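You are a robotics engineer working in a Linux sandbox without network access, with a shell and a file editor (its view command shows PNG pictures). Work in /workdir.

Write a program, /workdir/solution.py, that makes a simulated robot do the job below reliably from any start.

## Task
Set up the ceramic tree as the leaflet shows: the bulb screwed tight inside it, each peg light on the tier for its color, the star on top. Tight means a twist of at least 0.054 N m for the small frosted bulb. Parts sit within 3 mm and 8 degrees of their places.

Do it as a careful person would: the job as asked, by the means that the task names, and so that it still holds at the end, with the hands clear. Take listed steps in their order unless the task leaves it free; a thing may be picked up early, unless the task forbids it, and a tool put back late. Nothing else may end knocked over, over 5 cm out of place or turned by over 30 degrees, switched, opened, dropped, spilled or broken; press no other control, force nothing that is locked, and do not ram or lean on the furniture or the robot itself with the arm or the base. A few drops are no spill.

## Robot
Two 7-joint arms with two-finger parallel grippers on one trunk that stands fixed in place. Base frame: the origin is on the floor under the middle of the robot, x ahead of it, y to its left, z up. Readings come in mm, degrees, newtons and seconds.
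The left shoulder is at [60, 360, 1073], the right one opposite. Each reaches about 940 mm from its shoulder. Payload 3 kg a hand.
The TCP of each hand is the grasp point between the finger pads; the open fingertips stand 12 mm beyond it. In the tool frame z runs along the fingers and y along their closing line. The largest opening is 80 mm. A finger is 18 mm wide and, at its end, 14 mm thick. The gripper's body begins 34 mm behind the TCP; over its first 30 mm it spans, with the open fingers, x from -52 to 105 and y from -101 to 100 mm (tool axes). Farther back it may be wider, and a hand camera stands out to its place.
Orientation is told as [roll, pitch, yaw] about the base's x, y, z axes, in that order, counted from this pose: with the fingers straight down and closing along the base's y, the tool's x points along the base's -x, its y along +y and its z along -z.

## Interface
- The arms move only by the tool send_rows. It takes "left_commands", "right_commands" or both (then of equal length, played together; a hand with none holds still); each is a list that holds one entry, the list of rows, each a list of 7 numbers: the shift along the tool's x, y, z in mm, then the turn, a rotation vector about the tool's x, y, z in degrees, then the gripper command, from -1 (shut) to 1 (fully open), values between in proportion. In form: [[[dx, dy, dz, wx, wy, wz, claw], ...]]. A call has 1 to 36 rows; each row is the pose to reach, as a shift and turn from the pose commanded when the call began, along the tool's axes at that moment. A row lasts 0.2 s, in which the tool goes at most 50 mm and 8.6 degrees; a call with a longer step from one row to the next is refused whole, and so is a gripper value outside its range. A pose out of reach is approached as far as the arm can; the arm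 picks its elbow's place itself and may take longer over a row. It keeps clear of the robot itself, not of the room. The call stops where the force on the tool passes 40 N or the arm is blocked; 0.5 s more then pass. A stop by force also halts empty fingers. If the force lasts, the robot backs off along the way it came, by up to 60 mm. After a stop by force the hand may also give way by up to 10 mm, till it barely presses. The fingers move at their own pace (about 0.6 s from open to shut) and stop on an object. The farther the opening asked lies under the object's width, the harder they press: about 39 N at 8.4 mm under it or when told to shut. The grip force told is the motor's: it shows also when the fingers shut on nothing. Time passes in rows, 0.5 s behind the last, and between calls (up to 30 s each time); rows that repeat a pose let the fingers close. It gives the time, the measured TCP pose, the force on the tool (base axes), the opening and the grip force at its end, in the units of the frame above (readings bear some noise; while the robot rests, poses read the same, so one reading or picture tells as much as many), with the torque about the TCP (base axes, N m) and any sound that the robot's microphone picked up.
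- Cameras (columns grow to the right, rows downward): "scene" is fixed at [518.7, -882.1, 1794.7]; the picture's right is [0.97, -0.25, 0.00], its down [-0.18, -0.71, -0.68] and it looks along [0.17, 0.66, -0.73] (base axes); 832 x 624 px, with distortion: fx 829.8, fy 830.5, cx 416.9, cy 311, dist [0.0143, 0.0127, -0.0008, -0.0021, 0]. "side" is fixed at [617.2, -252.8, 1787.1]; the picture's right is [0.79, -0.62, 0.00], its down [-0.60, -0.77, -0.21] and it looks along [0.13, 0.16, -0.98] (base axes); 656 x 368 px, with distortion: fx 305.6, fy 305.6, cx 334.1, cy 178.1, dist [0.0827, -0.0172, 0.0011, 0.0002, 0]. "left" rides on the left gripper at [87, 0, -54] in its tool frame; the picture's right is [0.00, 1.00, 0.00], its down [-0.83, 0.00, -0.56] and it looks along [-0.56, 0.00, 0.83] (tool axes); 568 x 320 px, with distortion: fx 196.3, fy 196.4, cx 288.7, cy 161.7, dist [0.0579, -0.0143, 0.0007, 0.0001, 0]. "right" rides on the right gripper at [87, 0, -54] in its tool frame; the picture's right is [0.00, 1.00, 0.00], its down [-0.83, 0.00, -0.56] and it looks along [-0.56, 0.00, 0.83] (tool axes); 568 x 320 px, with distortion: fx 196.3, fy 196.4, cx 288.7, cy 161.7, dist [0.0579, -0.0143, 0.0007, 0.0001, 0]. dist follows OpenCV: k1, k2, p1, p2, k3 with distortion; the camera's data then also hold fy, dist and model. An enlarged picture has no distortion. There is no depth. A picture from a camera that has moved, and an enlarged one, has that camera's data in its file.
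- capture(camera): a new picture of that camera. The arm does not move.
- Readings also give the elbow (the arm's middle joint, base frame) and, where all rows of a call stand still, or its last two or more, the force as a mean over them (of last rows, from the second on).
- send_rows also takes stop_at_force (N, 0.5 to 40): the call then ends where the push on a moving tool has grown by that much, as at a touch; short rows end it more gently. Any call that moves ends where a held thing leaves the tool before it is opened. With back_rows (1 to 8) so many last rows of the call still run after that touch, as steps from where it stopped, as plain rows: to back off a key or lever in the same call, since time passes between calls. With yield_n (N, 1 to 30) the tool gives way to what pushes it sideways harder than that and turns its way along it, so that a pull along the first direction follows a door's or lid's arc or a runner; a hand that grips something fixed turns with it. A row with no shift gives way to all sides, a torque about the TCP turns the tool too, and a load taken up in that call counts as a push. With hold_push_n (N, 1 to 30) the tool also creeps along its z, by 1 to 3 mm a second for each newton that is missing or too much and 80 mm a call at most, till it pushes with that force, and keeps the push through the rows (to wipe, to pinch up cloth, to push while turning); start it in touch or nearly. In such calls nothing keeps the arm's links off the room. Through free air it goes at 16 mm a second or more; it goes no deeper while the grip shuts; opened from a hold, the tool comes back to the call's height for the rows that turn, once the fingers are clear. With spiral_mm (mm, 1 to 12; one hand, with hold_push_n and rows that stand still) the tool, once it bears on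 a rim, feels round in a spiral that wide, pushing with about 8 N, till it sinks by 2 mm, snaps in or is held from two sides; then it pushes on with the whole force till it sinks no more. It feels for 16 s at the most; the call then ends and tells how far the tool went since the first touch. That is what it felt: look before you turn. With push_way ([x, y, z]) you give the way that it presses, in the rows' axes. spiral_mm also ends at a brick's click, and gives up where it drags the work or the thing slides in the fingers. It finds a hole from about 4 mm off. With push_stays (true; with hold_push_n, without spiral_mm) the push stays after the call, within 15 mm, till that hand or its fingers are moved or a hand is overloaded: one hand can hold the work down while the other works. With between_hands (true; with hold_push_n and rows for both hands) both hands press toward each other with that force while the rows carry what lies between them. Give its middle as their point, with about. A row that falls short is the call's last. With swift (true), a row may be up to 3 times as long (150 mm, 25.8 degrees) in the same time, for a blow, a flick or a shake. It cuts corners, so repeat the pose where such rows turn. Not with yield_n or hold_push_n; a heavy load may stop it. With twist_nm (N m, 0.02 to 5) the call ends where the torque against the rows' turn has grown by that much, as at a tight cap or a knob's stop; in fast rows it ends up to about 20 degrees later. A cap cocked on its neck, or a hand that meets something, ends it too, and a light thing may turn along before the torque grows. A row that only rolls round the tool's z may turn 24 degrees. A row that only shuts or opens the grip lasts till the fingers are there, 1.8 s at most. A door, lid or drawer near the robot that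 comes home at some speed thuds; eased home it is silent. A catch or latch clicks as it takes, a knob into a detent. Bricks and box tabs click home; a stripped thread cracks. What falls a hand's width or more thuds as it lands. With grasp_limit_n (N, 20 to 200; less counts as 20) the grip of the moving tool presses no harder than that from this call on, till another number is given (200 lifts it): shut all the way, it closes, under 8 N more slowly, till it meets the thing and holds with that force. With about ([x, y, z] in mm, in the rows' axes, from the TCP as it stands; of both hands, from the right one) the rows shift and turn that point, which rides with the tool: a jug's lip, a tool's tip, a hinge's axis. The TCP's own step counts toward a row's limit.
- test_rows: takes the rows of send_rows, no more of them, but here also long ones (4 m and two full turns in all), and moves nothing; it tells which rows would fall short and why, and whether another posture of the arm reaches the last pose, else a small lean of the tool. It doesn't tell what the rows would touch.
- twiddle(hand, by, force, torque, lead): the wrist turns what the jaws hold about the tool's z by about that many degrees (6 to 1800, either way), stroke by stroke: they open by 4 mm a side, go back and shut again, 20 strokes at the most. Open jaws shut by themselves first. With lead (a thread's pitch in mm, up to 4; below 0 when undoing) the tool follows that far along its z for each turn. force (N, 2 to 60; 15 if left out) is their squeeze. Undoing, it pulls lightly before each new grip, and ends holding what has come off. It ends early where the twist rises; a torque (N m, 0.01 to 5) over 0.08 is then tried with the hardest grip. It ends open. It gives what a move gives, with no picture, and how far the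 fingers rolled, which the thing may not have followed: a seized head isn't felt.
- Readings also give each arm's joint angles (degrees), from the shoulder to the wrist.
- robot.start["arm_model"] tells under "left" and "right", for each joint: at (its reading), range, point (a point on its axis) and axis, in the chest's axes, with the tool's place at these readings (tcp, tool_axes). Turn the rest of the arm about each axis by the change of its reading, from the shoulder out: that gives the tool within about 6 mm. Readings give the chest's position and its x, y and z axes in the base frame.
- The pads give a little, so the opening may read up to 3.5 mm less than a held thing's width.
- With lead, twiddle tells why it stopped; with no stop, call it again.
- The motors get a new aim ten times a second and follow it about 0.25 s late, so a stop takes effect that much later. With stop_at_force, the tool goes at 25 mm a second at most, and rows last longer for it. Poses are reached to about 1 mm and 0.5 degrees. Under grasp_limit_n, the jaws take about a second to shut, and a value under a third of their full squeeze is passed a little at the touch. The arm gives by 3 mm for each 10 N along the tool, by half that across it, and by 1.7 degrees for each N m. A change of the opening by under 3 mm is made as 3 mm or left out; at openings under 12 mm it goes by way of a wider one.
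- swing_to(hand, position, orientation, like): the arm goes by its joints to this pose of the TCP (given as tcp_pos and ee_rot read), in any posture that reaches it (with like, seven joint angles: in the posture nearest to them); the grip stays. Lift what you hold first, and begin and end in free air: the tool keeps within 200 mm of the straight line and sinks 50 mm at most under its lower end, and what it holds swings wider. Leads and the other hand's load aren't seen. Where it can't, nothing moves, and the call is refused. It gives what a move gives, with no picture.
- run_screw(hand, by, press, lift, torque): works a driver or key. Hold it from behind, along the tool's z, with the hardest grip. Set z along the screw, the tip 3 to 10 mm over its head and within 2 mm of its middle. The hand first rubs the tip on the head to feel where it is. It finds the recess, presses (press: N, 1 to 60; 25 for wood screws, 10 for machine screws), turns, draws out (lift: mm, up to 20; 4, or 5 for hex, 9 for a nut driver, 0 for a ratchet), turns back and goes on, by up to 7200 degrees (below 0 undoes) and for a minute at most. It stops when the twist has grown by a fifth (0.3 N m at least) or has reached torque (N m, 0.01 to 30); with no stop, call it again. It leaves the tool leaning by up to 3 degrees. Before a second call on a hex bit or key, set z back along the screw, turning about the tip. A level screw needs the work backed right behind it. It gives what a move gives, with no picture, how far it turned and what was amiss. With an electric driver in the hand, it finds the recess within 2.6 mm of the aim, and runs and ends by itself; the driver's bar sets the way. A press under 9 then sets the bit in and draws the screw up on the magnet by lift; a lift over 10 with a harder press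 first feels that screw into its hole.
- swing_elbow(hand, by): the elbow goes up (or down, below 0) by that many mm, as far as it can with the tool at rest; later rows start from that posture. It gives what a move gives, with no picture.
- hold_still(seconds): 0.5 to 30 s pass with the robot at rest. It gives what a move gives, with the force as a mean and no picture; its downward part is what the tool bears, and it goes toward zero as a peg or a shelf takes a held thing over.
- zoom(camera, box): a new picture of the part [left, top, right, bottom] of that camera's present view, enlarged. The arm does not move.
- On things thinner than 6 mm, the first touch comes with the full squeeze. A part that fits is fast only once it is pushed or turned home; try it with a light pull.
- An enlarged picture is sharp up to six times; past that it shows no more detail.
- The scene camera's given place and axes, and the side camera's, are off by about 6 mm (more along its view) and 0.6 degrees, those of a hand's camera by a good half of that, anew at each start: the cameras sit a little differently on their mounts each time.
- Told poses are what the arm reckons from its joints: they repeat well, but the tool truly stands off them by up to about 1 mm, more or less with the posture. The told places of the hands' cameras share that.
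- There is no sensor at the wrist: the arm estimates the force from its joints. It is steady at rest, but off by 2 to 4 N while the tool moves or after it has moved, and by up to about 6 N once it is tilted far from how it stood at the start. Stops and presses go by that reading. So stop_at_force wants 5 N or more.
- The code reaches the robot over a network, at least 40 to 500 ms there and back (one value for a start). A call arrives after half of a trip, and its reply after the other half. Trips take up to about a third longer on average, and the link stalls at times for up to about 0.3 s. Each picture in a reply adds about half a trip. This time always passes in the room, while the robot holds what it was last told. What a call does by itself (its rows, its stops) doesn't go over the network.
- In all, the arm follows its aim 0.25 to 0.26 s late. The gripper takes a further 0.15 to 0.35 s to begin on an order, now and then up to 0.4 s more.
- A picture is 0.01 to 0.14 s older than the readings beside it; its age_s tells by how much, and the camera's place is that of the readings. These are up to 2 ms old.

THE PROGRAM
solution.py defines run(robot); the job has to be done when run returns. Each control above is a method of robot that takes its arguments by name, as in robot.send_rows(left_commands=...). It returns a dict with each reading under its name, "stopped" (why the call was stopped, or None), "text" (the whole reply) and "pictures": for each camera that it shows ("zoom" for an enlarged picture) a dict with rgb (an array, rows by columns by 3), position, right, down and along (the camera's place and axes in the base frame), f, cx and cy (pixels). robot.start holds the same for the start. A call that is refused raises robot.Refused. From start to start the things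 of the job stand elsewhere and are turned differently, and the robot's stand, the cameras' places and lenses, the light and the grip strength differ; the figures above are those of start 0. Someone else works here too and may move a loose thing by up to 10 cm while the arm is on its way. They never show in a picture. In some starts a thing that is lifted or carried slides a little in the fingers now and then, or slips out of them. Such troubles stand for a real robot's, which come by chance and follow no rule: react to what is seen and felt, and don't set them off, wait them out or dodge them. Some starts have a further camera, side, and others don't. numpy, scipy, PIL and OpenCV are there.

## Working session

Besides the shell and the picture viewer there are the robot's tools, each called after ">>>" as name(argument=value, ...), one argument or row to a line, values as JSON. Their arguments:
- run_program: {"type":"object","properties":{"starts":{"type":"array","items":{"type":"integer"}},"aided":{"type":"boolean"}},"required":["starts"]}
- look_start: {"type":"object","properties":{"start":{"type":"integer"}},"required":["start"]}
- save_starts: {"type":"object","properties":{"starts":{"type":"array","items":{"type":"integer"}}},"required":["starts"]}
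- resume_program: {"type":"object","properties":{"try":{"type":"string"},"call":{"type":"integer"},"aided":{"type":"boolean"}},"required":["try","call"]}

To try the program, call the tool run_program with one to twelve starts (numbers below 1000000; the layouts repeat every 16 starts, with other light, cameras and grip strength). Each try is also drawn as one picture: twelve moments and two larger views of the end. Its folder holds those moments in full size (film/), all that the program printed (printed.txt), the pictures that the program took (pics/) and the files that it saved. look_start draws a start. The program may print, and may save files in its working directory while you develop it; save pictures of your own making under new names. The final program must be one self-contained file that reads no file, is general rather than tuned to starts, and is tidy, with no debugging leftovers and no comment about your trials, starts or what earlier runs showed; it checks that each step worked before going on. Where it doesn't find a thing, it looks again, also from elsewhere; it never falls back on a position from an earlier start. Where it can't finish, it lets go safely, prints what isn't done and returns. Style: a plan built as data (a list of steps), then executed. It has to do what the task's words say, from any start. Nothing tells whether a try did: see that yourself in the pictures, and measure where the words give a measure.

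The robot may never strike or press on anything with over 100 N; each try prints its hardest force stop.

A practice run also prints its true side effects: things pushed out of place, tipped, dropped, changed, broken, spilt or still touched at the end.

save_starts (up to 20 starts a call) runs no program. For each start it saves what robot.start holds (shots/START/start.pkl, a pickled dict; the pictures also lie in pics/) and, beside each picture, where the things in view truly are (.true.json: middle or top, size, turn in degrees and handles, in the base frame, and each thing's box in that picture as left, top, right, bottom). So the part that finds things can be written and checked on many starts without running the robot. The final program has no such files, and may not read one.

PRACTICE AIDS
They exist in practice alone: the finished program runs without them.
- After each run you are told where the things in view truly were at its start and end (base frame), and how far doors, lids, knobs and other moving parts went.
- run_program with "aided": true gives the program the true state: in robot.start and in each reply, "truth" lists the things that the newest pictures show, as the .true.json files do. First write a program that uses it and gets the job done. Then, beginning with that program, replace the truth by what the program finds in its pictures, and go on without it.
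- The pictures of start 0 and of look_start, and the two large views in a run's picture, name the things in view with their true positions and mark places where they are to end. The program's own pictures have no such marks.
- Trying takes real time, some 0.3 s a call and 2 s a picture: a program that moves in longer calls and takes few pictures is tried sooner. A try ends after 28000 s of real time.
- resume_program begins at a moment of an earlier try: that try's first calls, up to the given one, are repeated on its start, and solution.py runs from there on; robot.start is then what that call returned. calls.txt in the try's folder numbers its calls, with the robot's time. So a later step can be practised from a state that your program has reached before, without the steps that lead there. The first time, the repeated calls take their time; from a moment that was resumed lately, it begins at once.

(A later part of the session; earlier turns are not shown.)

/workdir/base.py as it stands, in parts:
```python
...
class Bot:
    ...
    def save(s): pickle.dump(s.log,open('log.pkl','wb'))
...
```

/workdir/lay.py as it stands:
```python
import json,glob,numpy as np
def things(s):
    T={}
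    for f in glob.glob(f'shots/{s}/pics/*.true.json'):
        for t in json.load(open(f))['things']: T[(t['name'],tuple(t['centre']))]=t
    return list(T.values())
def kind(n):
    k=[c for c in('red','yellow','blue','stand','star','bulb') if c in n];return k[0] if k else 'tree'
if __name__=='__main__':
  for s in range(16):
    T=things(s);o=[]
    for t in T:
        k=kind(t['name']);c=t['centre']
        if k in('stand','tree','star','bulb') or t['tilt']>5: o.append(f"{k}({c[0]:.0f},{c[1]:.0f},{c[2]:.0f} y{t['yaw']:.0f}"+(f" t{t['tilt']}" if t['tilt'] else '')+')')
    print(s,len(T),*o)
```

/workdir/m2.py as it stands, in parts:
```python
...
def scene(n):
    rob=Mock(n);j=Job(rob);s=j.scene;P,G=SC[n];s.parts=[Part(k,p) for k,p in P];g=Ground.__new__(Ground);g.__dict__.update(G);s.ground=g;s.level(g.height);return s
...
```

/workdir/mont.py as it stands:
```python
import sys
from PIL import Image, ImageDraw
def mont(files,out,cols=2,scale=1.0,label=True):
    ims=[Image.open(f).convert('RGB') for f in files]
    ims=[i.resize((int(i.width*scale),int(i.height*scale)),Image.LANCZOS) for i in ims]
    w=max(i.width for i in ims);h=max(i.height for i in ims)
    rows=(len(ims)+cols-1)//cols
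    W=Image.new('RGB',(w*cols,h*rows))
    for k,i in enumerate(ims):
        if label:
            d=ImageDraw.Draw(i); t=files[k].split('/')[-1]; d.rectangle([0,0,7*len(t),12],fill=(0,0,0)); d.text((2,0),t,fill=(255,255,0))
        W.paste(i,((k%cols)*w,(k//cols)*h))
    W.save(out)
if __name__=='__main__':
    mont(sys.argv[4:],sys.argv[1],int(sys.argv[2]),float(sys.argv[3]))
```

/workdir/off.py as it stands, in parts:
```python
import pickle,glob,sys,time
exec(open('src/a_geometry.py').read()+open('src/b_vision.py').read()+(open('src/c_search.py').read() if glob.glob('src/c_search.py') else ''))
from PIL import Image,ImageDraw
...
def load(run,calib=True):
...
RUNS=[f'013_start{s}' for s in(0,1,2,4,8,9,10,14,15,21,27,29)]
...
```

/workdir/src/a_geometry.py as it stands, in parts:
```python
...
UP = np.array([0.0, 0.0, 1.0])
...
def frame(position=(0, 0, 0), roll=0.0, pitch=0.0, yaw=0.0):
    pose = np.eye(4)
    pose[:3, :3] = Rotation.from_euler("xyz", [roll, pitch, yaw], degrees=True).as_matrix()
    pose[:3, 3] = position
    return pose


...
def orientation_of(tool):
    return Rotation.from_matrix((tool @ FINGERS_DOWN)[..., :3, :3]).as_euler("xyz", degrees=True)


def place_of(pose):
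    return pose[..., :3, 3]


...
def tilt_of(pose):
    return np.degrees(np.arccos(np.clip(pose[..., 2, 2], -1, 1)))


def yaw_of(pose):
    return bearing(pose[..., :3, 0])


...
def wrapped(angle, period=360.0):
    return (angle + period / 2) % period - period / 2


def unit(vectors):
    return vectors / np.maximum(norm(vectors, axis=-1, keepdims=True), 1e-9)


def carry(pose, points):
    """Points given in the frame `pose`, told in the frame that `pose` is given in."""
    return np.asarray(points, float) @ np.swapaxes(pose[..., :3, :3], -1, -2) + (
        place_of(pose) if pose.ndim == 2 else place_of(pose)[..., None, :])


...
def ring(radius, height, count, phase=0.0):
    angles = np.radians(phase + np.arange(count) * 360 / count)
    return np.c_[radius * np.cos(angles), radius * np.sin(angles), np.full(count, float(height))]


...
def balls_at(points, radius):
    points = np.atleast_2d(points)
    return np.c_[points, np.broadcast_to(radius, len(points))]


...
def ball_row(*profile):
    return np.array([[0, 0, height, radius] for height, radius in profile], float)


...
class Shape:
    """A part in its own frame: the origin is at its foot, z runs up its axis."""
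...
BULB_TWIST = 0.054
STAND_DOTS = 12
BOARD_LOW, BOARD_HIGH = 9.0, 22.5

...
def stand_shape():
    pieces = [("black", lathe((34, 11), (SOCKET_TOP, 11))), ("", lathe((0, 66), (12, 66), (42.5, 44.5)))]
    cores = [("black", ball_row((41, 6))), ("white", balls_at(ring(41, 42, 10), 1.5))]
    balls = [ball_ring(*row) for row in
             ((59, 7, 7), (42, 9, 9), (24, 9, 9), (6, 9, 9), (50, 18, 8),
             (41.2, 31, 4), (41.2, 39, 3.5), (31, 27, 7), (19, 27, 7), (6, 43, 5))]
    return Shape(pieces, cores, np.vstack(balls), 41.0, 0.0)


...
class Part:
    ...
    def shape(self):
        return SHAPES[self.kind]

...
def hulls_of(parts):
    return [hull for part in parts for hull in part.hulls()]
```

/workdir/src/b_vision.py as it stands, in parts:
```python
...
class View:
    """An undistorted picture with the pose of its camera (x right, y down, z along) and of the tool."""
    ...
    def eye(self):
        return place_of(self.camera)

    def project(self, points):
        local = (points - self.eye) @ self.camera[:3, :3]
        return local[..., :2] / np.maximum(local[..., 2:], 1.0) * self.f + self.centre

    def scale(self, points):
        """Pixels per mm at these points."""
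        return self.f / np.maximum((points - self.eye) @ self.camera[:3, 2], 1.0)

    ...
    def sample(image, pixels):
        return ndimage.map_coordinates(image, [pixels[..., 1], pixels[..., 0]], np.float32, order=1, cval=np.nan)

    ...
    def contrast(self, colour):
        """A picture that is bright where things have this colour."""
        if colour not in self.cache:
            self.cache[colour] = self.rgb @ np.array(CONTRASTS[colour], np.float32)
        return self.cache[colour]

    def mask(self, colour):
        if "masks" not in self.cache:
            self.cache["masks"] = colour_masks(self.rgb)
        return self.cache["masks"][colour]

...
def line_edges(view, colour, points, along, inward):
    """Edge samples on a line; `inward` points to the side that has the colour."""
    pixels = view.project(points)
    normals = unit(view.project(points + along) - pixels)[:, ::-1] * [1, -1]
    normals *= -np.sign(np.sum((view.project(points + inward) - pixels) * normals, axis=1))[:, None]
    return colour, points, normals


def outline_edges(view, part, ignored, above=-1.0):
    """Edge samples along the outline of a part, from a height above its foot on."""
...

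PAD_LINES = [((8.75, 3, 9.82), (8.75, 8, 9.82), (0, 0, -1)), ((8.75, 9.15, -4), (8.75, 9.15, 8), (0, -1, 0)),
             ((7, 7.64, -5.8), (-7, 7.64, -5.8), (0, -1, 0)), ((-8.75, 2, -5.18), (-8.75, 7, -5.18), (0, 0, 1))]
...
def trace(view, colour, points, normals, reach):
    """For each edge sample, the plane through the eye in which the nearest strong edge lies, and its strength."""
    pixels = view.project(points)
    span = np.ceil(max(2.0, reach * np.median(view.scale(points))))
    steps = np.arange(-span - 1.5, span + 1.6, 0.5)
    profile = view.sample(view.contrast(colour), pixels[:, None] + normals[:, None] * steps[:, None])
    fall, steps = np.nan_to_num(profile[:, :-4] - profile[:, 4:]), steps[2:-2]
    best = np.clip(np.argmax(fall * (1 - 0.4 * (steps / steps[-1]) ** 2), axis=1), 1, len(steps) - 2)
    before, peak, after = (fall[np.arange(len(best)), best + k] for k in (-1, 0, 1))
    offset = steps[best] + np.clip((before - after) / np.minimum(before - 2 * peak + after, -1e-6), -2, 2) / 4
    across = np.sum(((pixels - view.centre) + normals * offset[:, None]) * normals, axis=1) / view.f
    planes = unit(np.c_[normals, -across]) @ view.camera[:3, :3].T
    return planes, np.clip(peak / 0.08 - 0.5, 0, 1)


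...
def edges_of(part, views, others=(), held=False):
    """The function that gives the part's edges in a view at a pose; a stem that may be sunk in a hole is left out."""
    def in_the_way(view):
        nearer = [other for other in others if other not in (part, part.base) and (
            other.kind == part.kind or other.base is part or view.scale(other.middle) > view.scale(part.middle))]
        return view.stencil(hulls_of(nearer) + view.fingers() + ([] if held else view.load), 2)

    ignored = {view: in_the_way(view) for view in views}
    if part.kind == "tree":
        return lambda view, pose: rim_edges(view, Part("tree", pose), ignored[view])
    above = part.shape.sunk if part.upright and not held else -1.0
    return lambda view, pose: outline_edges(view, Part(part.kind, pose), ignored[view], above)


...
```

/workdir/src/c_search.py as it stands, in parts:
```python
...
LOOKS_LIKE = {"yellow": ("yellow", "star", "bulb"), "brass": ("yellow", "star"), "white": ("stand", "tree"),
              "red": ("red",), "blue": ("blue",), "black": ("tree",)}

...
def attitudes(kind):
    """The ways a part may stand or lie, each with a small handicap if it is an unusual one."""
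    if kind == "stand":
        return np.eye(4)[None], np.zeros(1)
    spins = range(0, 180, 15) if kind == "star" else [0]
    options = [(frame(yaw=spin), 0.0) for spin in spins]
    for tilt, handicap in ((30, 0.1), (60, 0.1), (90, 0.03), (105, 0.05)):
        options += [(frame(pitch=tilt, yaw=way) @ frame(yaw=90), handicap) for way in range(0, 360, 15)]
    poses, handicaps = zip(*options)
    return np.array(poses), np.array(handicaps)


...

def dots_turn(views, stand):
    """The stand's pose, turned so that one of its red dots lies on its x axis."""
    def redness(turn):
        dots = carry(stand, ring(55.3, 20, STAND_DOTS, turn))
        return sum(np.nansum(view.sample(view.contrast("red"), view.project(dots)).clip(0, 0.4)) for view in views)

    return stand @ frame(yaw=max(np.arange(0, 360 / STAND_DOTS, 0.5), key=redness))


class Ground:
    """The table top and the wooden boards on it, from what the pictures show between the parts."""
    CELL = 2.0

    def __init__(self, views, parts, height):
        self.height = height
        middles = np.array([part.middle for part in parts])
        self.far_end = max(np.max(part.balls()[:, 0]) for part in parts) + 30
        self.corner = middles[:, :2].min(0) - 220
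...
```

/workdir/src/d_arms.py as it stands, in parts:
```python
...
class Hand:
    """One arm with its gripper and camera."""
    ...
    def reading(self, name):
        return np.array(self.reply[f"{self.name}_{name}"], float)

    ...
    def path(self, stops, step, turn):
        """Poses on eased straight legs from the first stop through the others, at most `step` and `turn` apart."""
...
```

```bash
cd /workdir && cat > dbg.py <<'EOF'


# ======== debugging harness
import pickle, time, traceback
np.set_printoptions(precision=1, suppress=True, linewidth=200)
_F = open("dbg.txt", "w"); _V = []; _S = dict(calls=0, truth=[], job=None, t0=time.time(), clock=0)
def _p(*a):
    print(f"[{_S['calls']:4d} {_S['clock']:6.1f}]", *a, file=_F); _F.flush()
def _kind(n):
    k = [c for c in ('red', 'yellow', 'blue', 'stand', 'star', 'bulb') if c in n]; return k[0] if k else 'tree'
_H = {'stand': 24, 'tree': 98.5, 'star': 29.5, 'bulb': 26.5}
def _err(kind, pose):
    c = carry(pose, _H.get(kind, 19.5) * UP)
    T = [t for t in _S['truth'] if _kind(t['name']) == kind]
    if not T: return ''
    t = min(T, key=lambda t: norm(c - t['centre']))
    return f"ERR {c - t['centre']} tilt {tilt_of(pose):.1f}/{t['tilt']}" + (f" yaw {yaw_of(pose):.1f}/{t['yaw']}" if kind in ('tree', 'star', 'stand') else '')
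_call = Hand.call
def call(self, control, **a):
    _S['calls'] += 1
    r = _call(self, control, **a)
    _S['clock'] = r.get('clock', _S['clock'])
    if r.get('truth'): _S['truth'] = r['truth']
    if control not in ('zoom', 'test_rows'):
        o = {k: v for k, v in a.items() if not k.endswith('commands')}
        _p('    ', control, self.name[0], place_of(self.tool), orientation_of(self.tool), 'w', self.width, 'F', self.reading('contact_force'), 'Tz', self.reading('ft_torque')[2], o or '', r.get('stopped') or '', [l for l in r['text'].split('\n') if 'sound' in l or 'heard' in l] or '')
    if control == 'twiddle': _p({k: v for k, v in r.items() if not k.startswith(('left', 'right', 'chest', 'text', 'truth'))})
    if control == 'test_rows' and any('short' in k for k in r): _p('   test_rows', r['text'][:300])
    return r
Hand.call = call
_zoom = Hand.zoom
def zoom(self, box):
    v = _zoom(self, box); v.n = _S['calls']; j = _S['job']; P = j.scene.parts
    _V.append(dict(n=v.n, hand=self.name, camera=v.camera, tool=v.tool, gain=self.gain, opening=v.opening, load=v.load, truth=_S['truth'], grasp=self.grasp if self.load else None,
                   held=P.index(self.load) if self.load in P else None, parts=[(p.kind, p.pose, P.index(p.base) if p.base else None) for p in P]))
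    return v
Hand.zoom = zoom
_fit = fit_part
def fit_part(views, part, play, reach, others=(), held=False, axes=None):
    pose, q = _fit(views, part, play, reach, others, held, axes)
    who = traceback.extract_stack(limit=2)[0].name
    if not who.startswith('search'):
        d = inv(part.pose) @ pose
        _p('  fit', who, part.kind, [v.n for v in views], 'q %.2f' % q, 'moved', Part(part.kind, pose).middle - part.middle, 'turn', Rotation.from_matrix(pose[:3, :3] @ part.pose[:3, :3].T).as_rotvec(degrees=True), _err(part.kind, pose))
    return pose, q
_pick = Job.pick
def pick(self, m):
    T = m.pose @ m.grip.approach; G = m.goal @ m.grip.tool
    _p('MOVE', m.hand.name, m.part.kind, 'seat' if m.base else 'park', 'up' if m.part.upright else 'lying', place_of(T), orientation_of(T), '->', place_of(G), orientation_of(G), 'cost %.2f' % m.cost, 'skew', m.grip.skew, 'w', m.grip.width)
    return _pick(self, m)
Job.pick = pick
_id = Job.identify
def identify(self, views):
    t = time.time(); r = _id(self, views)
    _p('IDENTIFY', r, len(self.scene.parts), 'table', self.scene.ground and self.scene.ground.height, '%.0fs' % (time.time() - t))
    for p in self.scene.parts: _p('     ', p.kind, p.middle, 'tilt %.0f' % tilt_of(p.pose), 'on ' + p.base.kind if p.base else '')
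    return r
Job.identify = identify
_rec = Job.recover
def recover(self):
    _p('TROUBLE', ' | '.join(f'{f.name}:{f.lineno}' for f in traceback.extract_tb(__import__('sys').exc_info()[2])), __import__('sys').exc_info()[1]); _rec(self)
Job.recover = recover
_init = Job.__init__
def init(self, robot):
    _S['job'] = self; _init(self, robot)
Job.__init__ = init
_run = run
def run(robot):
    try: _run(robot)
    except Exception: _p(traceback.format_exc()); print(traceback.format_exc()[-900:])
    finally:
        j = _S['job']; g = j.scene.ground
        pickle.dump(dict(views=_V, ground=g and g.__dict__, mounts={h.name: (h.told_mount, h.mount) for h in j.hands}), open('dbg.pkl', 'wb'))
        _p('END real %.0fs cpu %.0fs' % (time.time() - _S['t0'], time.process_time()))
EOF
cat > mk.sh <<'EOF'
#!/bin/bash
cd /workdir; if [ "$1" = clean ]; then cat src/*.py > solution.py; else cat src/*.py dbg.py > solution.py; fi; wc -l solution.py
EOF
chmod +x mk.sh; ./mk.sh
```

```text
1837 solution.py
```

>>> run_program(
  starts=[1],
  aided=true,
)

```text
start 1: the program ran to its end; ended at 526 s after 272 calls; force stops 0; side effects: none; picture: runs/014_start1/film.png
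truly, at the start (base frame, mm): white tree stand middle [822.0, -43.0, 774.0], turned -84.0 degrees; green ceramic tree middle [735.0, 166.0, 857.0], turned 4.0 degrees; red peg light middle [617.0, -314.0, 769.0], turned -92.0 degrees; red peg light middle [649.0, -37.0, 769.0], turned -86.0 degrees; red peg light middle [571.0, -127.0, 769.0], turned 128.0 degrees; red peg light middle [725.0, -220.0, 780.0], turned 180.0 degrees; red peg light middle [741.0, -367.0, 769.0], turned -122.0 degrees; yellow peg light middle [617.0, -218.0, 769.0], turned -130.0 degrees; yellow peg light middle [775.0, -220.0, 780.0], turned 180.0 degrees; yellow peg light middle [836.0, -315.0, 769.0], turned 54.0 degrees; yellow peg light middle [725.0, -270.0, 780.0], turned 180.0 degrees; blue peg light middle [644.0, -8.0, 769.0], turned 164.0 degrees; blue peg light middle [658.0, -91.0, 769.0], turned 94.0 degrees; blue peg light middle [775.0, -270.0, 780.0], turned 180.0 degrees; gold tree star middle [601.0, 177.0, 791.0], turned -92.0 degrees; small frosted bulb middle [612.0, 344.0, 762.0], turned 52.0 degrees
truly, at the end (base frame, mm): white tree stand middle [640.0, 20.0, 774.0], turned -73.0 degrees; green ceramic tree middle [735.0, 166.0, 857.0], turned 4.0 degrees; red peg light middle [617.0, -314.0, 769.0], turned -92.0 degrees; red peg light middle [580.0, -179.0, 769.0], turned -86.0 degrees; red peg light middle [571.0, -127.0, 769.0], turned 128.0 degrees; red peg light middle [725.0, -220.0, 780.0], turned 180.0 degrees; red peg light middle [741.0, -367.0, 769.0], turned -122.0 degrees; yellow peg light middle [617.0, -218.0, 769.0], turned -130.0 degrees; yellow peg light middle [775.0, -220.0, 780.0], turned 180.0 degrees; yellow peg light middle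 [836.0, -315.0, 769.0], turned 54.0 degrees; yellow peg light middle [725.0, -270.0, 780.0], turned 180.0 degrees; blue peg light middle [721.0, -81.0, 769.0], turned 164.0 degrees; blue peg light middle [658.0, -91.0, 769.0], turned 94.0 degrees; blue peg light middle [775.0, -270.0, 780.0], turned 180.0 degrees; gold tree star middle [601.0, 177.0, 791.0], turned -92.0 degrees; small frosted bulb middle [640.0, 20.0, 818.0], turned -137.0 degrees
Trouble: the bulb part does not rest where it should
Trouble: the stand can't be moved
Trouble: no bulb is in sight
Trouble: no bulb is in sight
Trouble: no bulb is in sight
Trouble: no bulb is in sight
Trouble: no bulb is in sight
```

```bash
cd /workdir; grep -v '\]      [st]' runs/014_start1/dbg.txt | cut -c1-220 | head -120
```

```text
[  23   37.2] IDENTIFY True 16 table 751.6545436854667 3s
[  23   37.2]       stand [822.8 -43.  792.7] tilt 0 
[  23   37.2]       tree [734.6 166.3 838. ] tilt 0 
[  23   37.2]       star [600.9 176.2 799.5] tilt 0 
[  23   37.2]       bulb [610.9 347.7 763.3] tilt 101 
[  23   37.2]       red [ 618.6 -312.9  770.7] tilt 0 
[  23   37.2]       red [ 742.2 -366.1  770.7] tilt 0 
[  23   37.2]       red [ 726.3 -219.5  782.3] tilt 0 
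[  23   37.2]       red [650.9 -37.4 770.7] tilt 0 
[  23   37.2]       red [ 573.1 -126.2  770.7] tilt 0 
[  23   37.2]       yellow [ 837.1 -314.4  770.7] tilt 0 
[  23   37.2]       yellow [ 726.3 -269.3  781.9] tilt 0 
[  23   37.2]       yellow [ 618.9 -217.2  770.7] tilt 0 
[  23   37.2]       yellow [ 775.3 -219.5  784.1] tilt 0 
[  23   37.2]       blue [659.9 -90.6 770.7] tilt 0 
[  23   37.2]       blue [644.2  -8.4 770.7] tilt 0 
[  23   37.2]       blue [ 776.1 -269.4  782.6] tilt 0 
[  25   44.1] MOVE left red park up [649.6 -32.5 777.7] [  0. -26. -75.] -> [ 578.7 -175.2  777.7] [ -0. -26. -75.] cost 0.11 skew 0.0 w 11.6
[  27   49.0]   fit locate red [27] q 0.95 moved [-0.7  0.5 -1.5] turn [0. 0. 0.] ERR [1.2 0.2 0.6] tilt 0.0/0
[  29   51.1]   fit locate red [27, 29] q 0.95 moved [ 0.2 -0.8 -0.6] turn [0. 0. 0.] ERR [ 1.3 -0.7  0. ] tilt 0.0/0
[  34   60.9]   fit check_load red [34] q 0.90 moved [-0.6 -0.3 -0.5] turn [0.2 0.2 0. ] ERR [ 1.3 -0.5 -0.7] tilt 0.3/0
[  39   69.4]   fit check_seat red [39] q 1.00 moved [ 1.3  1.  -0.8] turn [-1.9 -0.3  1.3] ERR [1.3 0.  0.3] tilt 1.9/0
[  41   75.6] MOVE right blue park up [645.5 -13.2 776.6] [  0. -20. 105.] -> [721.3 -84.8 776.6] [  0. -20. 105.] cost 0.49 skew 0.0 w 11.6
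[  43   81.0]   fit locate blue [43] q 0.98 moved [-0.4 -0.6  0.2] turn [0. 0. 0.] ERR [-0.2 -1.   1.2] tilt 0.0/0
[  45   83.2]   fit locate blue [43, 45] q 0.95 moved [-0.7  2.1 -1.7] turn [0. 0. 0.] ERR [-0.9  1.1 -0.5] tilt 0.0/0
[  50   92.1]   fit check_load blue [50] q 0.93 moved [ 0.5 -0.7 -0.3] turn [ 0.  -0.1 -0.1] ERR [-0.6  1.1 -1. ] tilt 0.1/0
[  55  100.7]   fit check_seat blue [55] q 0.95 moved [ 0.1 -0.9  0.3] turn [1.6 0.4 1.9] ERR [-0.9  0.1  0.6] tilt 1.7/0
[  56  100.7] MOVE right stand park up [822.8 -43.  799.8] [  0. -22.  36.] -> [640.   20.  799.8] [ -0. -22.  45.] cost 0.23 skew 0.0 w 22
[  58  105.1]   fit locate stand [58] q 1.00 moved [ 2.2  2.4 -2.3] turn [0. 0. 0.] ERR [ 3.   2.4 -2.5] tilt 0.0/0 yaw 6.0/-84.0
[  60  107.2]   fit locate stand [58, 60] q 0.83 moved [-2.3 -1.7  2.2] turn [0. 0. 0.] ERR [ 0.8  0.8 -0.3] tilt 0.0/0 yaw 6.0/-84.0
[  65  118.8]   fit check_load stand [65] q 0.95 moved [ 0.  -0.  -0.8] turn [-0.6  1.3 -0.1] ERR [ 0.1  0.3 -1. ] tilt 1.3/0 yaw 14.5/-75.0
[  70  126.5]   fit check_seat stand [70] q 0.93 moved [ 0.9  1.3 -0.3] turn [-0.9  0.9 -0.6] ERR [ 0.6  1.1 -0.5] tilt 1.2/0 yaw 14.4/-73.0
[  73  133.1] MOVE left bulb seat lying [610.7 348.7 766.7] [ -0.   48.  101.2] -> [635.3  17.3 822.8] [ -0. -53.  30.] cost 2.78 skew 0.0 w 22
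[  75  138.5]   fit locate bulb [75] q 0.89 moved [ 1.3 -1.9  2.9] turn [ 5.2  1.  -0.3] ERR [ 1.  -2.6  2.7] tilt 95.7/100
[  77  140.7]   fit locate bulb [75, 77] q 0.88 moved [ 0.1  0.  -1. ] turn [-3.8 -0.7  0. ] ERR [ 1.1 -2.6  2. ] tilt 99.7/100
[  82  154.4]   fit check_load bulb [82] q 0.81 moved [-0.3  1.2  2.1] turn [-0.3 -0.2  0. ] ERR [ 0.3 -0.3 -2.2] tilt 0.8/1
[  82  154.4]   fit locate stand [82] q 0.77 moved [0.5 0.1 1.7] turn [0. 0. 0.] ERR [0.5 0.1 1.4] tilt 0.0/0 yaw 15.0/-73.0
[  84  156.8]   fit check_load bulb [84] q 0.74 moved [ 0.9  0.7 -3. ] turn [ 0.4 -0.1 -0. ] ERR [ 0.6 -0.1 -1.4] tilt 0.5/1
[  84  156.8]   fit locate stand [82, 84] q 0.75 moved [ 3.5  2.  -2.2] turn [0. 0. 0.] ERR [ 4.   2.1 -0.8] tilt 0.0/0 yaw 15.0/-73.0
[  89  164.8]   fit check_seat bulb [89] q 0.80 moved [-2.1 -1.6 -0.4] turn [-3.4  5.   0.2] ERR [ 1.5  0.3 -0.7] tilt 6.0/0
[  89  164.8] TROUBLE run:1758 | <lambda>:1744 | mount:1660 | <genexpr>:1660 | transfer:1568 | check_seat:1540 the bulb part does not rest where it should
[ 105  191.8] IDENTIFY False 15 table 749.7539467482377 3s
[ 105  191.8]       stand [644.   22.1 790.8] tilt 0 
[ 105  191.8]       tree [735.  166.3 838.1] tilt 0 
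[ 105  191.8]       star [601.2 176.2 799.1] tilt 0 
[ 105  191.8]       red [ 742.4 -366.2  768.8] tilt 0 
[ 105  191.8]       red [ 726.2 -219.5  782.6] tilt 0 
[ 105  191.8]       red [ 618.7 -312.8  768.8] tilt 0 
[ 105  191.8]       red [ 573.3 -126.4  768.8] tilt 0 
[ 105  191.8]       red [ 582.7 -178.6  768.8] tilt 0 
[ 105  191.8]       yellow [ 837.3 -314.4  768.8] tilt 0 
[ 105  191.8]       yellow [ 775.  -219.6  784.1] tilt 0 
[ 105  191.8]       yellow [ 726.3 -269.2  782.2] tilt 0 
[ 105  191.8]       yellow [ 619.  -217.1  768.8] tilt 0 
[ 105  191.8]       blue [721.2 -81.5 768.8] tilt 0 
[ 105  191.8]       blue [659.9 -90.8 768.8] tilt 0 
[ 105  191.8]       blue [ 776.1 -269.4  782.6] tilt 0 
[ 119  221.6] IDENTIFY False 15 table 749.7539467482377 4s
[ 119  221.6]       stand [976.8  63.3 796.5] tilt 0 
[ 119  221.6]       tree [734.5 166.5 840. ] tilt 0 
[ 119  221.6]       star [601.3 176.1 798.5] tilt 0 
[ 119  221.6]       red [ 741.5 -365.6  768.8] tilt 0 
[ 119  221.6]       red [ 582.5 -178.5  768.8] tilt 0 
[ 119  221.6]       red [ 618.5 -312.9  768.8] tilt 0 
[ 119  221.6]       red [ 725.4 -219.3  783.5] tilt 0 
[ 119  221.6]       red [ 572.7 -126.3  768.8] tilt 0 
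[ 119  221.6]       yellow [ 835.8 -313.6  768.8] tilt 0 
[ 119  221.6]       yellow [ 725.5 -269.   783.4] tilt 0 
[ 119  221.6]       yellow [ 775.  -219.5  783.7] tilt 0 
[ 119  221.6]       yellow [ 618.7 -217.1  768.8] tilt 0 
[ 119  221.6]       blue [721.1 -81.2 768.8] tilt 0 
[ 119  221.6]       blue [658.8 -91.1 768.8] tilt 0 
[ 119  221.6]       blue [ 775.3 -269.2  783.3] tilt 0 
[ 119  221.6] TROUBLE run:1758 | bring_stand:1634 the stand can't be moved
[ 134  250.0] IDENTIFY False 15 table 749.7539467482377 3s
[ 134  250.0]       stand [976.8  63.3 796.5] tilt 0 
[ 134  250.0]       tree [734.6 166.4 838. ] tilt 0 
[ 134  250.0]       star [600.9 176.4 799.8] tilt 0 
[ 134  250.0]       red [ 742.4 -366.1  768.8] tilt 0 
[ 134  250.0]       red [ 726.1 -219.3  783.3] tilt 0 
[ 134  250.0]       red [ 618.8 -312.9  768.8] tilt 0 
[ 134  250.0]       red [ 573.  -126.1  768.8] tilt 0 
[ 134  250.0]       red [ 582.6 -178.2  768.8] tilt 0 
[ 134  250.0]       yellow [ 726.5 -269.2  781.4] tilt 0 
[ 134  250.0]       yellow [ 619.  -217.1  768.8] tilt 0 
[ 134  250.0]       yellow [ 775.4 -219.5  784.5] tilt 0 
[ 134  250.0]       yellow [ 837.3 -314.4  768.8] tilt 0 
[ 134  250.0]       blue [720.5 -81.5 768.8] tilt 0 
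[ 134  250.0]       blue [660.  -90.4 768.8] tilt 0 
[ 134  250.0]       blue [ 776.4 -269.5  781.9] tilt 0 
[ 149  281.1] IDENTIFY False 15 table 749.7539467482377 4s
[ 149  281.1]       stand [976.3  61.9 796.8] tilt 0 
[ 149  281.1]       tree [734.2 166.5 839.1] tilt 0 
[ 149  281.1]       star [601.  176.3 799.2] tilt 0 
[ 149  281.1]       red [ 741.5 -365.6  768.8] tilt 0 
[ 149  281.1]       red [ 725.5 -219.3  783.7] tilt 0 
[ 149  281.1]       red [ 582.4 -178.3  768.8] tilt 0 
[ 149  281.1]       red [ 572.6 -126.1  768.8] tilt 0 
[ 149  281.1]       red [ 618.7 -312.9  768.8] tilt 0 
[ 149  281.1]       yellow [ 725.5 -269.   783.3] tilt 0 
[ 149  281.1]       yellow [ 835.9 -313.7  768.8] tilt 0 
[ 149  281.1]       yellow [ 775.1 -219.4  783.6] tilt 0 
[ 149  281.1]       yellow [ 618.8 -217.1  768.8] tilt 0 
[ 149  281.1]       blue [720.7 -81.2 768.8] tilt 0 
[ 149  281.1]       blue [658.8 -90.9 768.8] tilt 0 
[ 149  281.1]       blue [ 775.3 -269.1  783. ] tilt 0 
[ 149  281.1] TROUBLE run:1758 | bring_stand:1623 | choose_site:1290 | suits:1259 | <genexpr>:1259 | one:1115 no bulb is in sight
[ 165  310.5] IDENTIFY False 15 table 749.7539467482377 3s
[ 165  310.5]       stand [976.3  61.9 796.8] tilt 0 
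[ 165  310.5]       tree [734.6 166.4 838.1] tilt 0 
[ 165  310.5]       star [600.9 176.3 799.3] tilt 0 
[ 165  310.5]       red [ 742.9 -366.5  768.8] tilt 0 
[ 165  310.5]       red [ 618.9 -313.1  768.8] tilt 0 
[ 165  310.5]       red [ 726.7 -219.5  782.2] tilt 0 
[ 165  310.5]       red [ 582.7 -178.5  768.8] tilt 0 
[ 165  310.5]       red [ 573.3 -126.3  768.8] tilt 0 
[ 165  310.5]       yellow [ 837.7 -314.6  768.8] tilt 0 
[ 165  310.5]       yellow [ 726.7 -269.4  781.6] tilt 0 
[ 165  310.5]       yellow [ 776.  -219.5  783.2] tilt 0 
[ 165  310.5]       yellow [ 619.2 -217.2  768.8] tilt 0 
```

View /workdir/runs/014_start1/film.png

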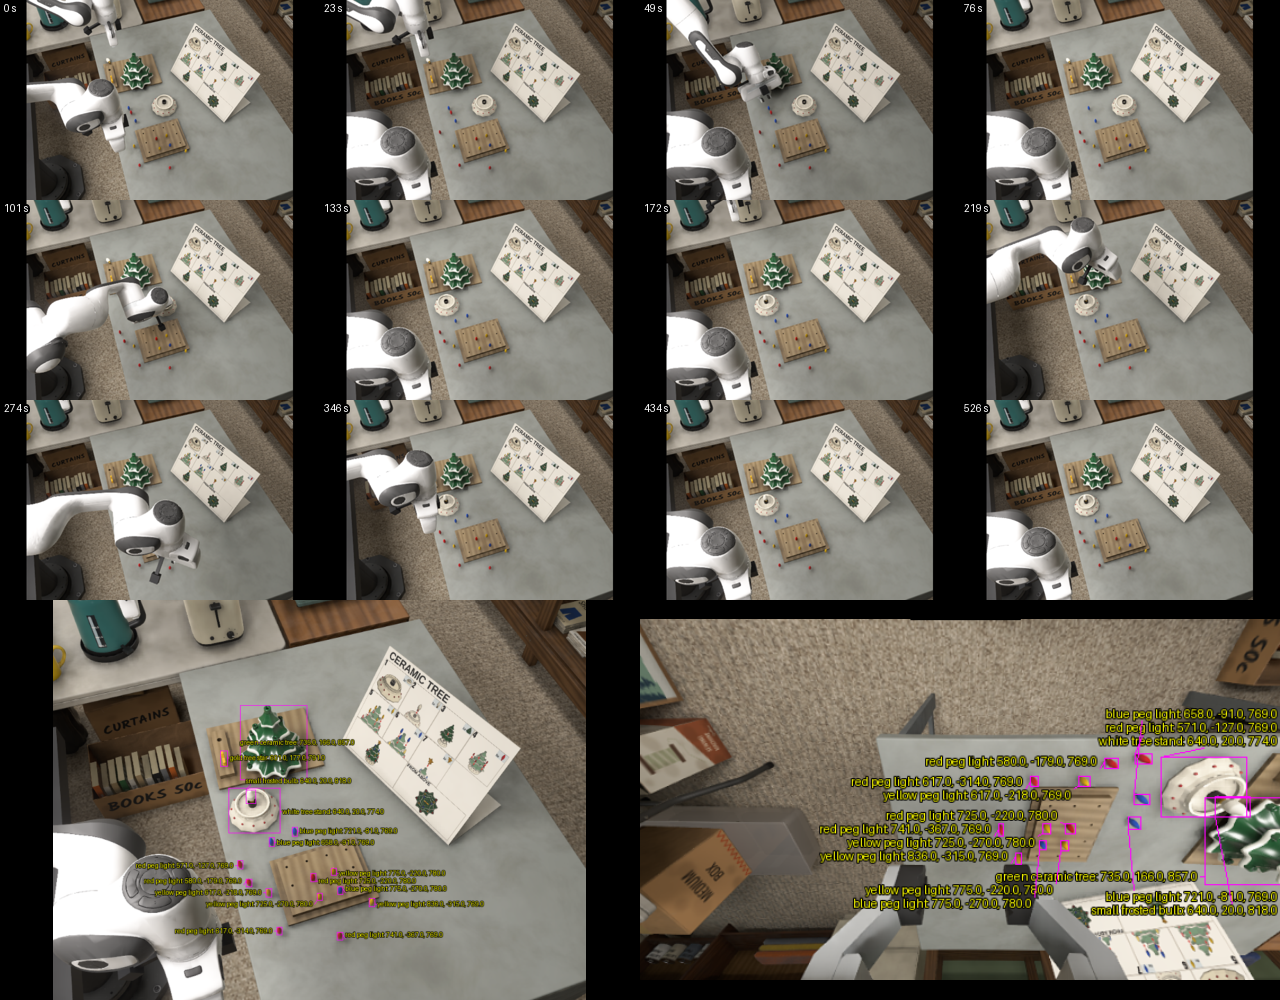

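```bash
cd /workdir && cat > rv.py <<'EOF'
"""offline replay of views saved by dbg.py"""
import sys,time,pickle,glob,json,os
exec(''.join(open(f).read() for f in sorted(glob.glob('src/*.py'))))
from PIL import Image,ImageDraw
from mont import mont
np.set_printoptions(precision=1,suppress=True,linewidth=190)
def kind(n):
    k=[c for c in('red','yellow','blue','stand','star','bulb') if c in n];return k[0] if k else 'tree'
HH={'stand':24,'tree':98.5,'star':29.5,'bulb':26.5}
class Run:
    def __init__(s,r):
        s.dir=glob.glob(f'runs/{r}*')[0] if not os.path.isdir(f'runs/{r}') else f'runs/{r}';s.d=pickle.load(open(s.dir+'/dbg.pkl','rb'));s.e={e['n']:e for e in s.d['views']}
        s.files=dict(zip(s.e,sorted(glob.glob(s.dir+'/pics/*_zoom.png'),key=lambda f:int(os.path.basename(f).split('_')[0]))))
    def view(s,n):
        e=s.e[n];f=s.files[n];j=json.load(open(f[:-3]+'json'));rgb=np.array(Image.open(f).convert('RGB'))
        v=View(dict(rgb=rgb,f=j.get('f',j.get('fx')),cx=j['cx'],cy=j['cy']),e['camera'],e['tool'],e['gain'],e['opening'],e['load']);v.raw=rgb;v.n=n;v.e=e;return v
    def parts(s,n):
        L=s.e[n]['parts'];P=[Part(k,p) for k,p,b in L]
        for p,(_,_,b) in zip(P,L): p.base=None if b is None else P[b]
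        return P
    def ground(s):
        g=Ground.__new__(Ground);g.__dict__.update(s.d['ground']);return g
    def err(s,n,k,pose):
        c=carry(pose,HH.get(k,19.5)*UP);T=[t for t in s.e[n]['truth'] if kind(t['name'])==k]
        if not T: return None
        t=min(T,key=lambda t:norm(c-t['centre']));return c-t['centre']
def show(v,name,edges=(),hulls=(),S=1,pts=()):
    im=Image.fromarray(v.raw);im=im.resize((int(im.width*S),int(im.height*S)),Image.LANCZOS);d=ImageDraw.Draw(im)
    for c,P,n in edges:
        for p in v.project(P): d.point(tuple((p+.5)*S),fill=(255,0,255))
    for P in hulls:
        H=cv2.convexHull(v.project(P).astype(np.float32))[:,0];d.polygon([tuple((p+.5)*S) for p in H],outline=(0,255,255))
    for P in pts:
        p=(v.project(np.array(P))+.5)*S;d.ellipse([*(p-1.5),*(p+1.5)],fill=(0,255,0))
    d.text((3,3),str(v.n),fill=(255,255,0));im.save(f'tmp/{name}.png');return f'tmp/{name}.png'
def sheet(files,cols=2,out='tmp/m.png'):
    I=[Image.open(f) for f in files];w,h=max(i.width for i in I),max(i.height for i in I);M=Image.new('RGB',(w*cols,h*-(-len(I)//cols)))
    for k,i in enumerate(I): M.paste(i,(k%cols*w,k//cols*h))
    M.save(out)
if __name__=='__main__':
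    R=Run(sys.argv[1]);N=list(map(int,sys.argv[2].split(',')));S=float(sys.argv[3]) if len(sys.argv)>3 else 1
    sheet([show(R.view(n),f'v{n}',S=S,hulls=hulls_of([p for p in R.parts(n) if p.kind in sys.argv[4].split(',')]) if len(sys.argv)>4 else ()) for n in N],2 if S>.6 else 3)
EOF
ls runs/014_start1/pics | sed -n 9,14p; cat runs/014_start1/pics/0*_zoom.json | head -c 600; python rv.py 014 58,60,65,70,82,84,89,75 0.75; python -c "
from PIL import Image;print(Image.open('tmp/m.png').size)"
```

```text
005_zoom.json
005_zoom.png
006_zoom.json
006_zoom.png
010_zoom.json
010_zoom.png
{"position": [515.0, 329.9, 1154.6], "right": [0.0014, 1.0, -0.0008], "down": [0.8264, -0.0007, 0.5632], "along": [0.5631, -0.0014, -0.8264], "f": 361.5, "cx": 283.5, "cy": 230.4, "age_s": 0.054}{"position": [515.0, 329.9, 1154.6], "right": [0.0015, 1.0, -0.0007], "down": [0.8264, -0.0008, 0.5632], "along": [0.5631, -0.0014, -0.8264], "f": 595.4, "cx": 283.1, "cy": -100.3, "age_s": 0.023}{"position": [513.6, -329.6, 1154.4], "right": [0.0007, 1.0, 0.0007], "down": [0.8264, -0.0009, 0.563], "along": [0.563, 0.0002, -0.8264], "f": 361.5, "cx": 283.5, "cy": 230.4, "age_s": 0.036}{"position": [513(852, 956)
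```

View /workdir/tmp/m.png

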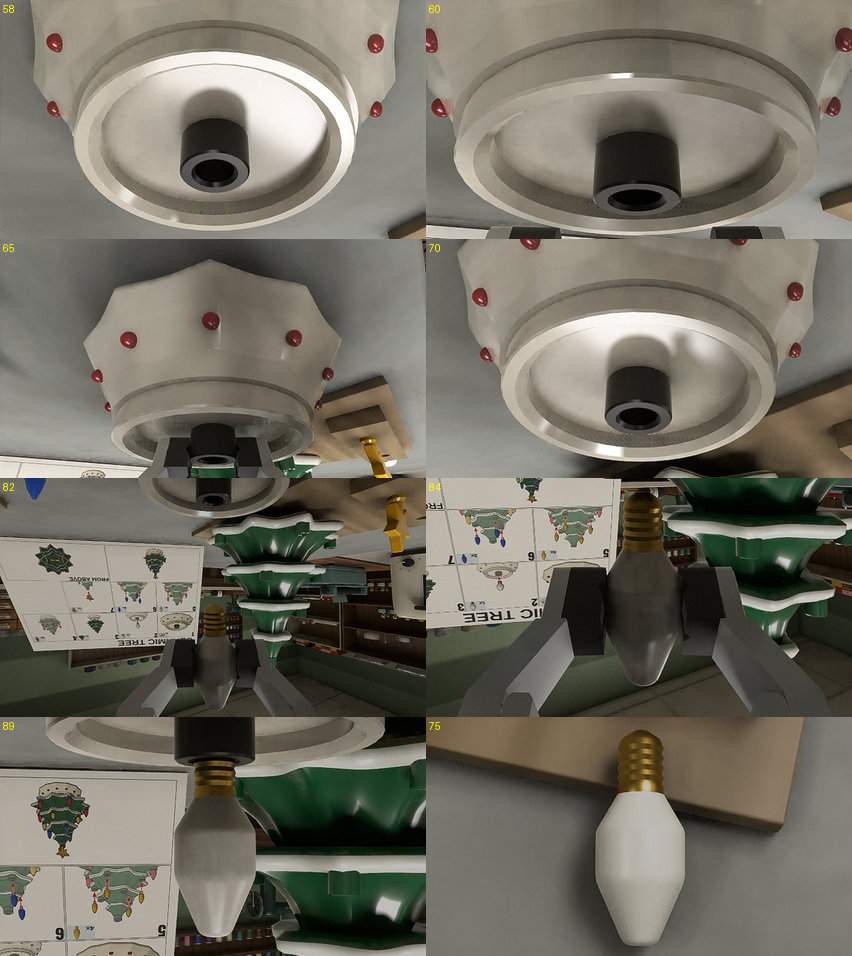

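```bash
cd /workdir && cat > t20.py <<'EOF'
exec(open('rv.py').read().split("if __name__")[0])
R=Run('014')
# measure dots in close views
from scipy.optimize import least_squares
obs=[]
for n,(x,y,yaw) in {58:(822,-43,6),60:(822,-43,6),70:(640,20,17)}.items():
    v=R.view(n);m=v.mask('red');m=ndimage.binary_fill_holes(m);L,c=ndimage.label(m)
    for k in range(1,c+1):
        ys,xs=np.nonzero(L==k)
        if len(ys)<60 or xs.min()==0 or ys.min()==0 or xs.max()==567: continue
        D=carry(frame((x,y,750),yaw=yaw),ring(55.3,20,12));P=v.project(D);j=np.argmin(norm(P-[xs.mean(),ys.mean()],axis=1));s=v.scale(D[j])
        print(n,j,'px off mm',(np.array([xs.mean(),ys.mean()])-P[j])/s,'size',(np.ptp(xs)+1)/s,(np.ptp(ys)+1)/s)
v=R.view(65);m=ndimage.binary_fill_holes(v.mask('red'));L,c=ndimage.label(m);st=R.parts(65)[0];pose=v.tool@v.e['grasp']
for k in range(1,c+1):
    ys,xs=np.nonzero(L==k)
    if len(ys)<30: continue
    D=carry(pose,ring(55.3,20,12));P=v.project(D);j=np.argmin(norm(P-[xs.mean(),ys.mean()],axis=1));s=v.scale(D[j])
    print(65,j,'px off mm',(np.array([xs.mean(),ys.mean()])-P[j])/s,'size',(np.ptp(xs)+1)/s,(np.ptp(ys)+1)/s)
Image.fromarray(v.raw).crop((100,80,460,240)).resize((1080,480),Image.LANCZOS).save('tmp/m.png')
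EOF
python t20.py
```

```text
58 9 px off mm [0.8 0.6] size 4.65651145965003 5.321727382457177
58 5 px off mm [-0.1  1. ] size 4.43747286888876 5.103093799222073
58 10 px off mm [0.3 0.7] size 4.357008476691318 5.125892325519198
58 4 px off mm [0.2 0.9] size 3.8467575561819607 5.129010074909281
60 4 px off mm [0.2 0.4] size 3.791004717546568 5.054672956728758
60 10 px off mm [0.1 0.2] size 4.406955593915501 5.0365206787605725
70 5 px off mm [0.1 0.8] size 4.477409407238507 5.149020818324282
70 9 px off mm [0.8 0.4] size 4.578418846301358 5.265181673246562
70 4 px off mm [0.4 0.7] size 4.243783747162676 5.039493199755678
70 10 px off mm [0.3 0.5] size 4.066024003215453 4.608160536977514
65 7 px off mm [-0.4 -0.8] size 4.989853434196563 5.21666495393277
65 6 px off mm [-0.5 -1.1] size 5.251104480489715 5.251104480489715
65 8 px off mm [-0.2 -0.6] size 5.253667167588484 5.253667167588484
65 5 px off mm [ 0.1 -1.4] size 4.391385930168749 4.391385930168749
65 9 px off mm [-0.5 -0.4] size 4.70822685679436 5.022108647247317
65 4 px off mm [ 1.4 -1.3] size 3.204949292649946 4.006186615812433
65 10 px off mm [-1.2 -0.2] size 2.405176362115329 4.409489997211436
```

View /workdir/tmp/m.png

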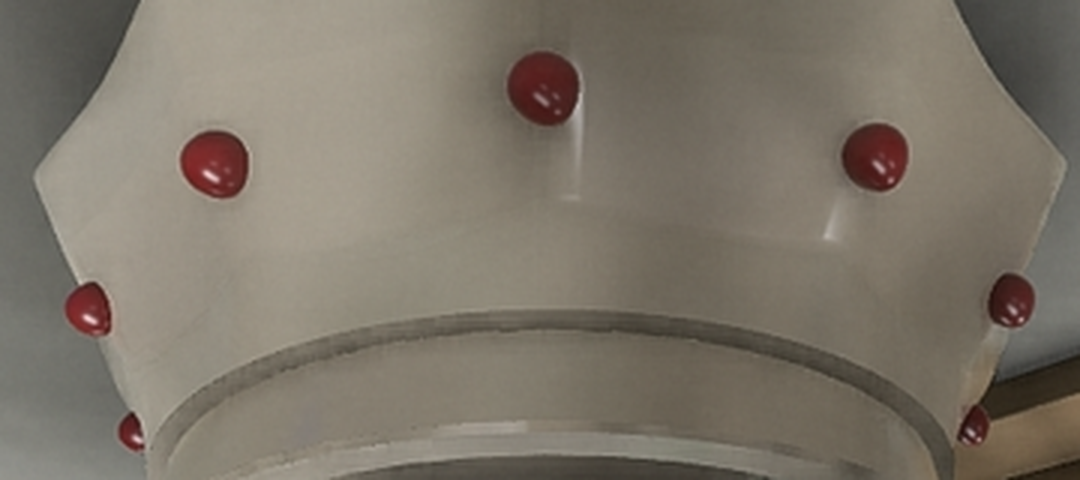

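```bash
cd /workdir && python - <<'EOF'
import re
def sub(f,a,b,n=1):
    s=open(f).read();assert s.count(a)>=1,(f,a);open(f,'w').write(s.replace(a,b) if n==0 else s.replace(a,b,n))
sub('src/a_geometry.py','STAND_DOTS = 12\n','STAND_DOTS = ring(55.3, 20.5, 12)\n')
sub('src/a_geometry.py','''    cores = [("black", ball_row((41, 6))), ("white", balls_at(ring(41, 42, 10), 1.5))]
''','')
sub('src/a_geometry.py','return Shape(pieces, cores, np.vstack(balls), 41.0, 0.0)','return Shape(pieces, [], np.vstack(balls), 41.0, 0.0)')
sub('src/b_vision.py','''PAD_LINES = [''','''def dot_edges(view, stand, ignored):
    """Edge samples round those of the stand's red dots that face the camera."""
    for dot in carry(stand, STAND_DOTS):
        outward, sight = unit(dot - carry(stand, -20 * UP)), unit(view.eye - dot)
        ways = unit(np.cross(sight, ring(1, 0, 16) @ view.camera[:3, :3].T))
        points = dot + 2.6 * ways
        seen = (ways @ outward > -0.3) & (outward @ sight > 0.1) & (view.sample(ignored, view.project(points)) == 0)
        yield line_edges(view, "red", points[seen], np.cross(sight, ways[seen]), -ways[seen])


PAD_LINES = [''')
sub('src/b_vision.py','''    fall, steps = np.nan_to_num(profile[:, :-4] - profile[:, 4:]), steps[2:-2]
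''','''    fall, steps = np.nan_to_num(profile[:, :-4] - profile[:, 4:]), steps[2:-2]
    if colour == "white":
        fall = np.abs(fall)
''')
sub('src/b_vision.py','''    above = part.shape.sunk if part.upright and not held else -1.0
''','''    if part.kind == "stand":
        return lambda view, pose: [*outline_edges(view, Part("stand", pose), ignored[view]),
                                   *dot_edges(view, pose, ignored[view])]
    above = part.shape.sunk if part.upright and not held else -1.0
''')
s=open('src/c_search.py').read()
a=s.index('def dots_turn');b=s.index('class Ground')
s=s[:a]+'''def search_stand(views, foot_heights):
    """The stand, found by its ring of red dots; None if the pictures don't show it."""
    cell, size, border = 2.5, np.array([400, 560]), 24
    corner = np.r_[np.mean([view.eye for view in views], axis=0)[:2] + [200, 0] - cell * size / 2, 0]
    specks = [cv2.morphologyEx(view.contrast("red"), cv2.MORPH_TOPHAT, np.ones((9, 9), np.uint8)) for view in views]
    specks = [cv2.GaussianBlur(cv2.dilate(np.clip(image / 0.2 - 0.4, 0, 1), None), (0, 0), 1) for image in specks]
    square = np.float32([[0, 0], [1, 0], [1, 1], [0, 1]]) * 60 + size / 2
    options = []
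    for height in foot_heights:
        points = corner + np.c_[square * cell, np.full(4, height + STAND_DOTS[0, 2])]
        plan = sum(cv2.warpPerspective(image, cv2.getPerspectiveTransform(
            np.float32(view.project(points)), np.float32(square)), tuple(size)) for view, image in zip(views, specks))
        plan = np.sqrt(plan.T.clip(max=3))
        for yaw in np.arange(0, 30, 2.5):
            starts = np.round(carry(frame(yaw=yaw), STAND_DOTS)[:, :2] / cell).astype(int) + border
            score = sum(plan[x:x + size[0] - 2 * border, y:y + size[1] - 2 * border] for x, y in starts)
            best = np.add(np.unravel_index(np.argmax(score), score.shape), border)
            options.append((score.max() / len(STAND_DOTS), frame(corner + [*best * cell, height], yaw=yaw)))
    score, pose = max(options, key=lambda option: option[0])
    pose, agreed = fit_part(views, Part("stand", pose), (2, 2, 2, 0, 0, 2), 2.5)
    search_stand.info = score, agreed, sorted(s for s, p in options if norm(place_of(p) - place_of(pose)) > 40)[-1:]
    return Part("stand", pose) if score > 0.7 else None


'''+s[b:]
s=s.replace('''    if kind == "stand":
        return np.eye(4)[None], np.zeros(1)
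''','').replace(', "black": ("tree",)}','}')
open('src/c_search.py','w').write(s)
EOF
cat > t21.py <<'EOF'
from off import *
import lay
for r in RUNS:
    V=load(r);W=[v for v in V if v.e['tag']=='wide'];t=time.time();s=search_stand(W,np.arange(600,900,3));T=[x for x in lay.things(int(r.split('start')[1])%16) if 'stand' in x['name']][0]
    print(r,len(W),s and place_of(s.pose)-np.array(T['centre'])+[0,0,24],s and wrapped(yaw_of(s.pose)-T['yaw'],30).round(1),np.round(search_stand.info[0],2),np.round(search_stand.info[1],2),search_stand.info[2],'%.1fs'%(time.time()-t))
EOF
python t21.py; cat > t22.py <<'EOF'
exec(open('rv.py').read().split("if __name__")[0])
R=Run('014');N=list(R.e)
for a,b in((90,105),(106,119),(120,134)):
    W=[R.view(n) for n in N if a<n<=b]
    for V in (W[:6],W):
        s=search_stand(V,np.arange(744,765,3));print(len(V),s and place_of(s.pose),s and yaw_of(s.pose),search_stand.info)
EOF
python t22.py
```

```text
013_start0 6 [ 1.56  1.22 -3.41] -0.1 1.44 0.96 [np.float32(0.6903872)] 1.3s
013_start1 6 [0.06 0.52 0.94] 0.6 1.5 0.85 [np.float32(0.83820206)] 1.3s
013_start2 6 [ 1.21 -0.47 -0.2 ] 0.1 1.35 0.93 [np.float32(0.7004652)] 1.3s
013_start4 6 [-0.93 -1.08  0.2 ] 0.2 1.47 0.99 [np.float32(0.68508595)] 1.3s
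013_start8 6 [ 1.02 -0.57 -2.46] -0.4 1.37 0.76 [np.float32(0.69132376)] 1.3s
013_start9 6 [ 2.48  0.09 -2.42] 0.6 1.35 0.88 [np.float32(0.632793)] 1.3s
013_start10 6 [ 1.32 -0.43 -2.37] -0.6 1.52 1.0 [np.float32(0.67249006)] 1.3s
013_start14 6 [-0.6  -0.31 -2.76] 0.1 1.32 0.58 [np.float32(0.7562063)] 1.3s
013_start15 6 [ 0.22 -0.46  1.03] -0.2 1.49 1.0 [np.float32(0.69116837)] 1.3s
013_start21 6 [-1.44  0.83  1.15] -0.5 1.35 0.97 [np.float32(0.6475083)] 1.3s
013_start27 6 [-0.36 -0.3   1.03] -0.1 1.34 0.91 [np.float32(0.62175554)] 1.3s
013_start29 6 [-0.44  1.32  0.05] 0.2 1.48 0.99 [np.float32(0.65315455)] 1.3s
6 [640.8  20.2 751.4] 17.506800061388738 (np.float32(1.6868948), np.float32(0.7752631), [np.float32(0.755279)])
6 [640.8  20.2 751.4] 17.506800061388738 (np.float32(1.6868948), np.float32(0.7752631), [np.float32(0.755279)])
6 [641.1  21.5 751.4] 17.154269802049658 (np.float32(1.6756563), np.float32(0.79662967), [np.float32(0.6013676)])
6 [641.1  21.5 751.4] 17.154269802049658 (np.float32(1.6756563), np.float32(0.79662967), [np.float32(0.6013676)])
6 [639.9  20.2 751. ] 17.07110041839839 (np.float32(1.6944262), np.float32(0.6583505), [np.float32(0.80876756)])
6 [639.9  20.2 751. ] 17.07110041839839 (np.float32(1.6944262), np.float32(0.6583505), [np.float32(0.80876756)])
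```

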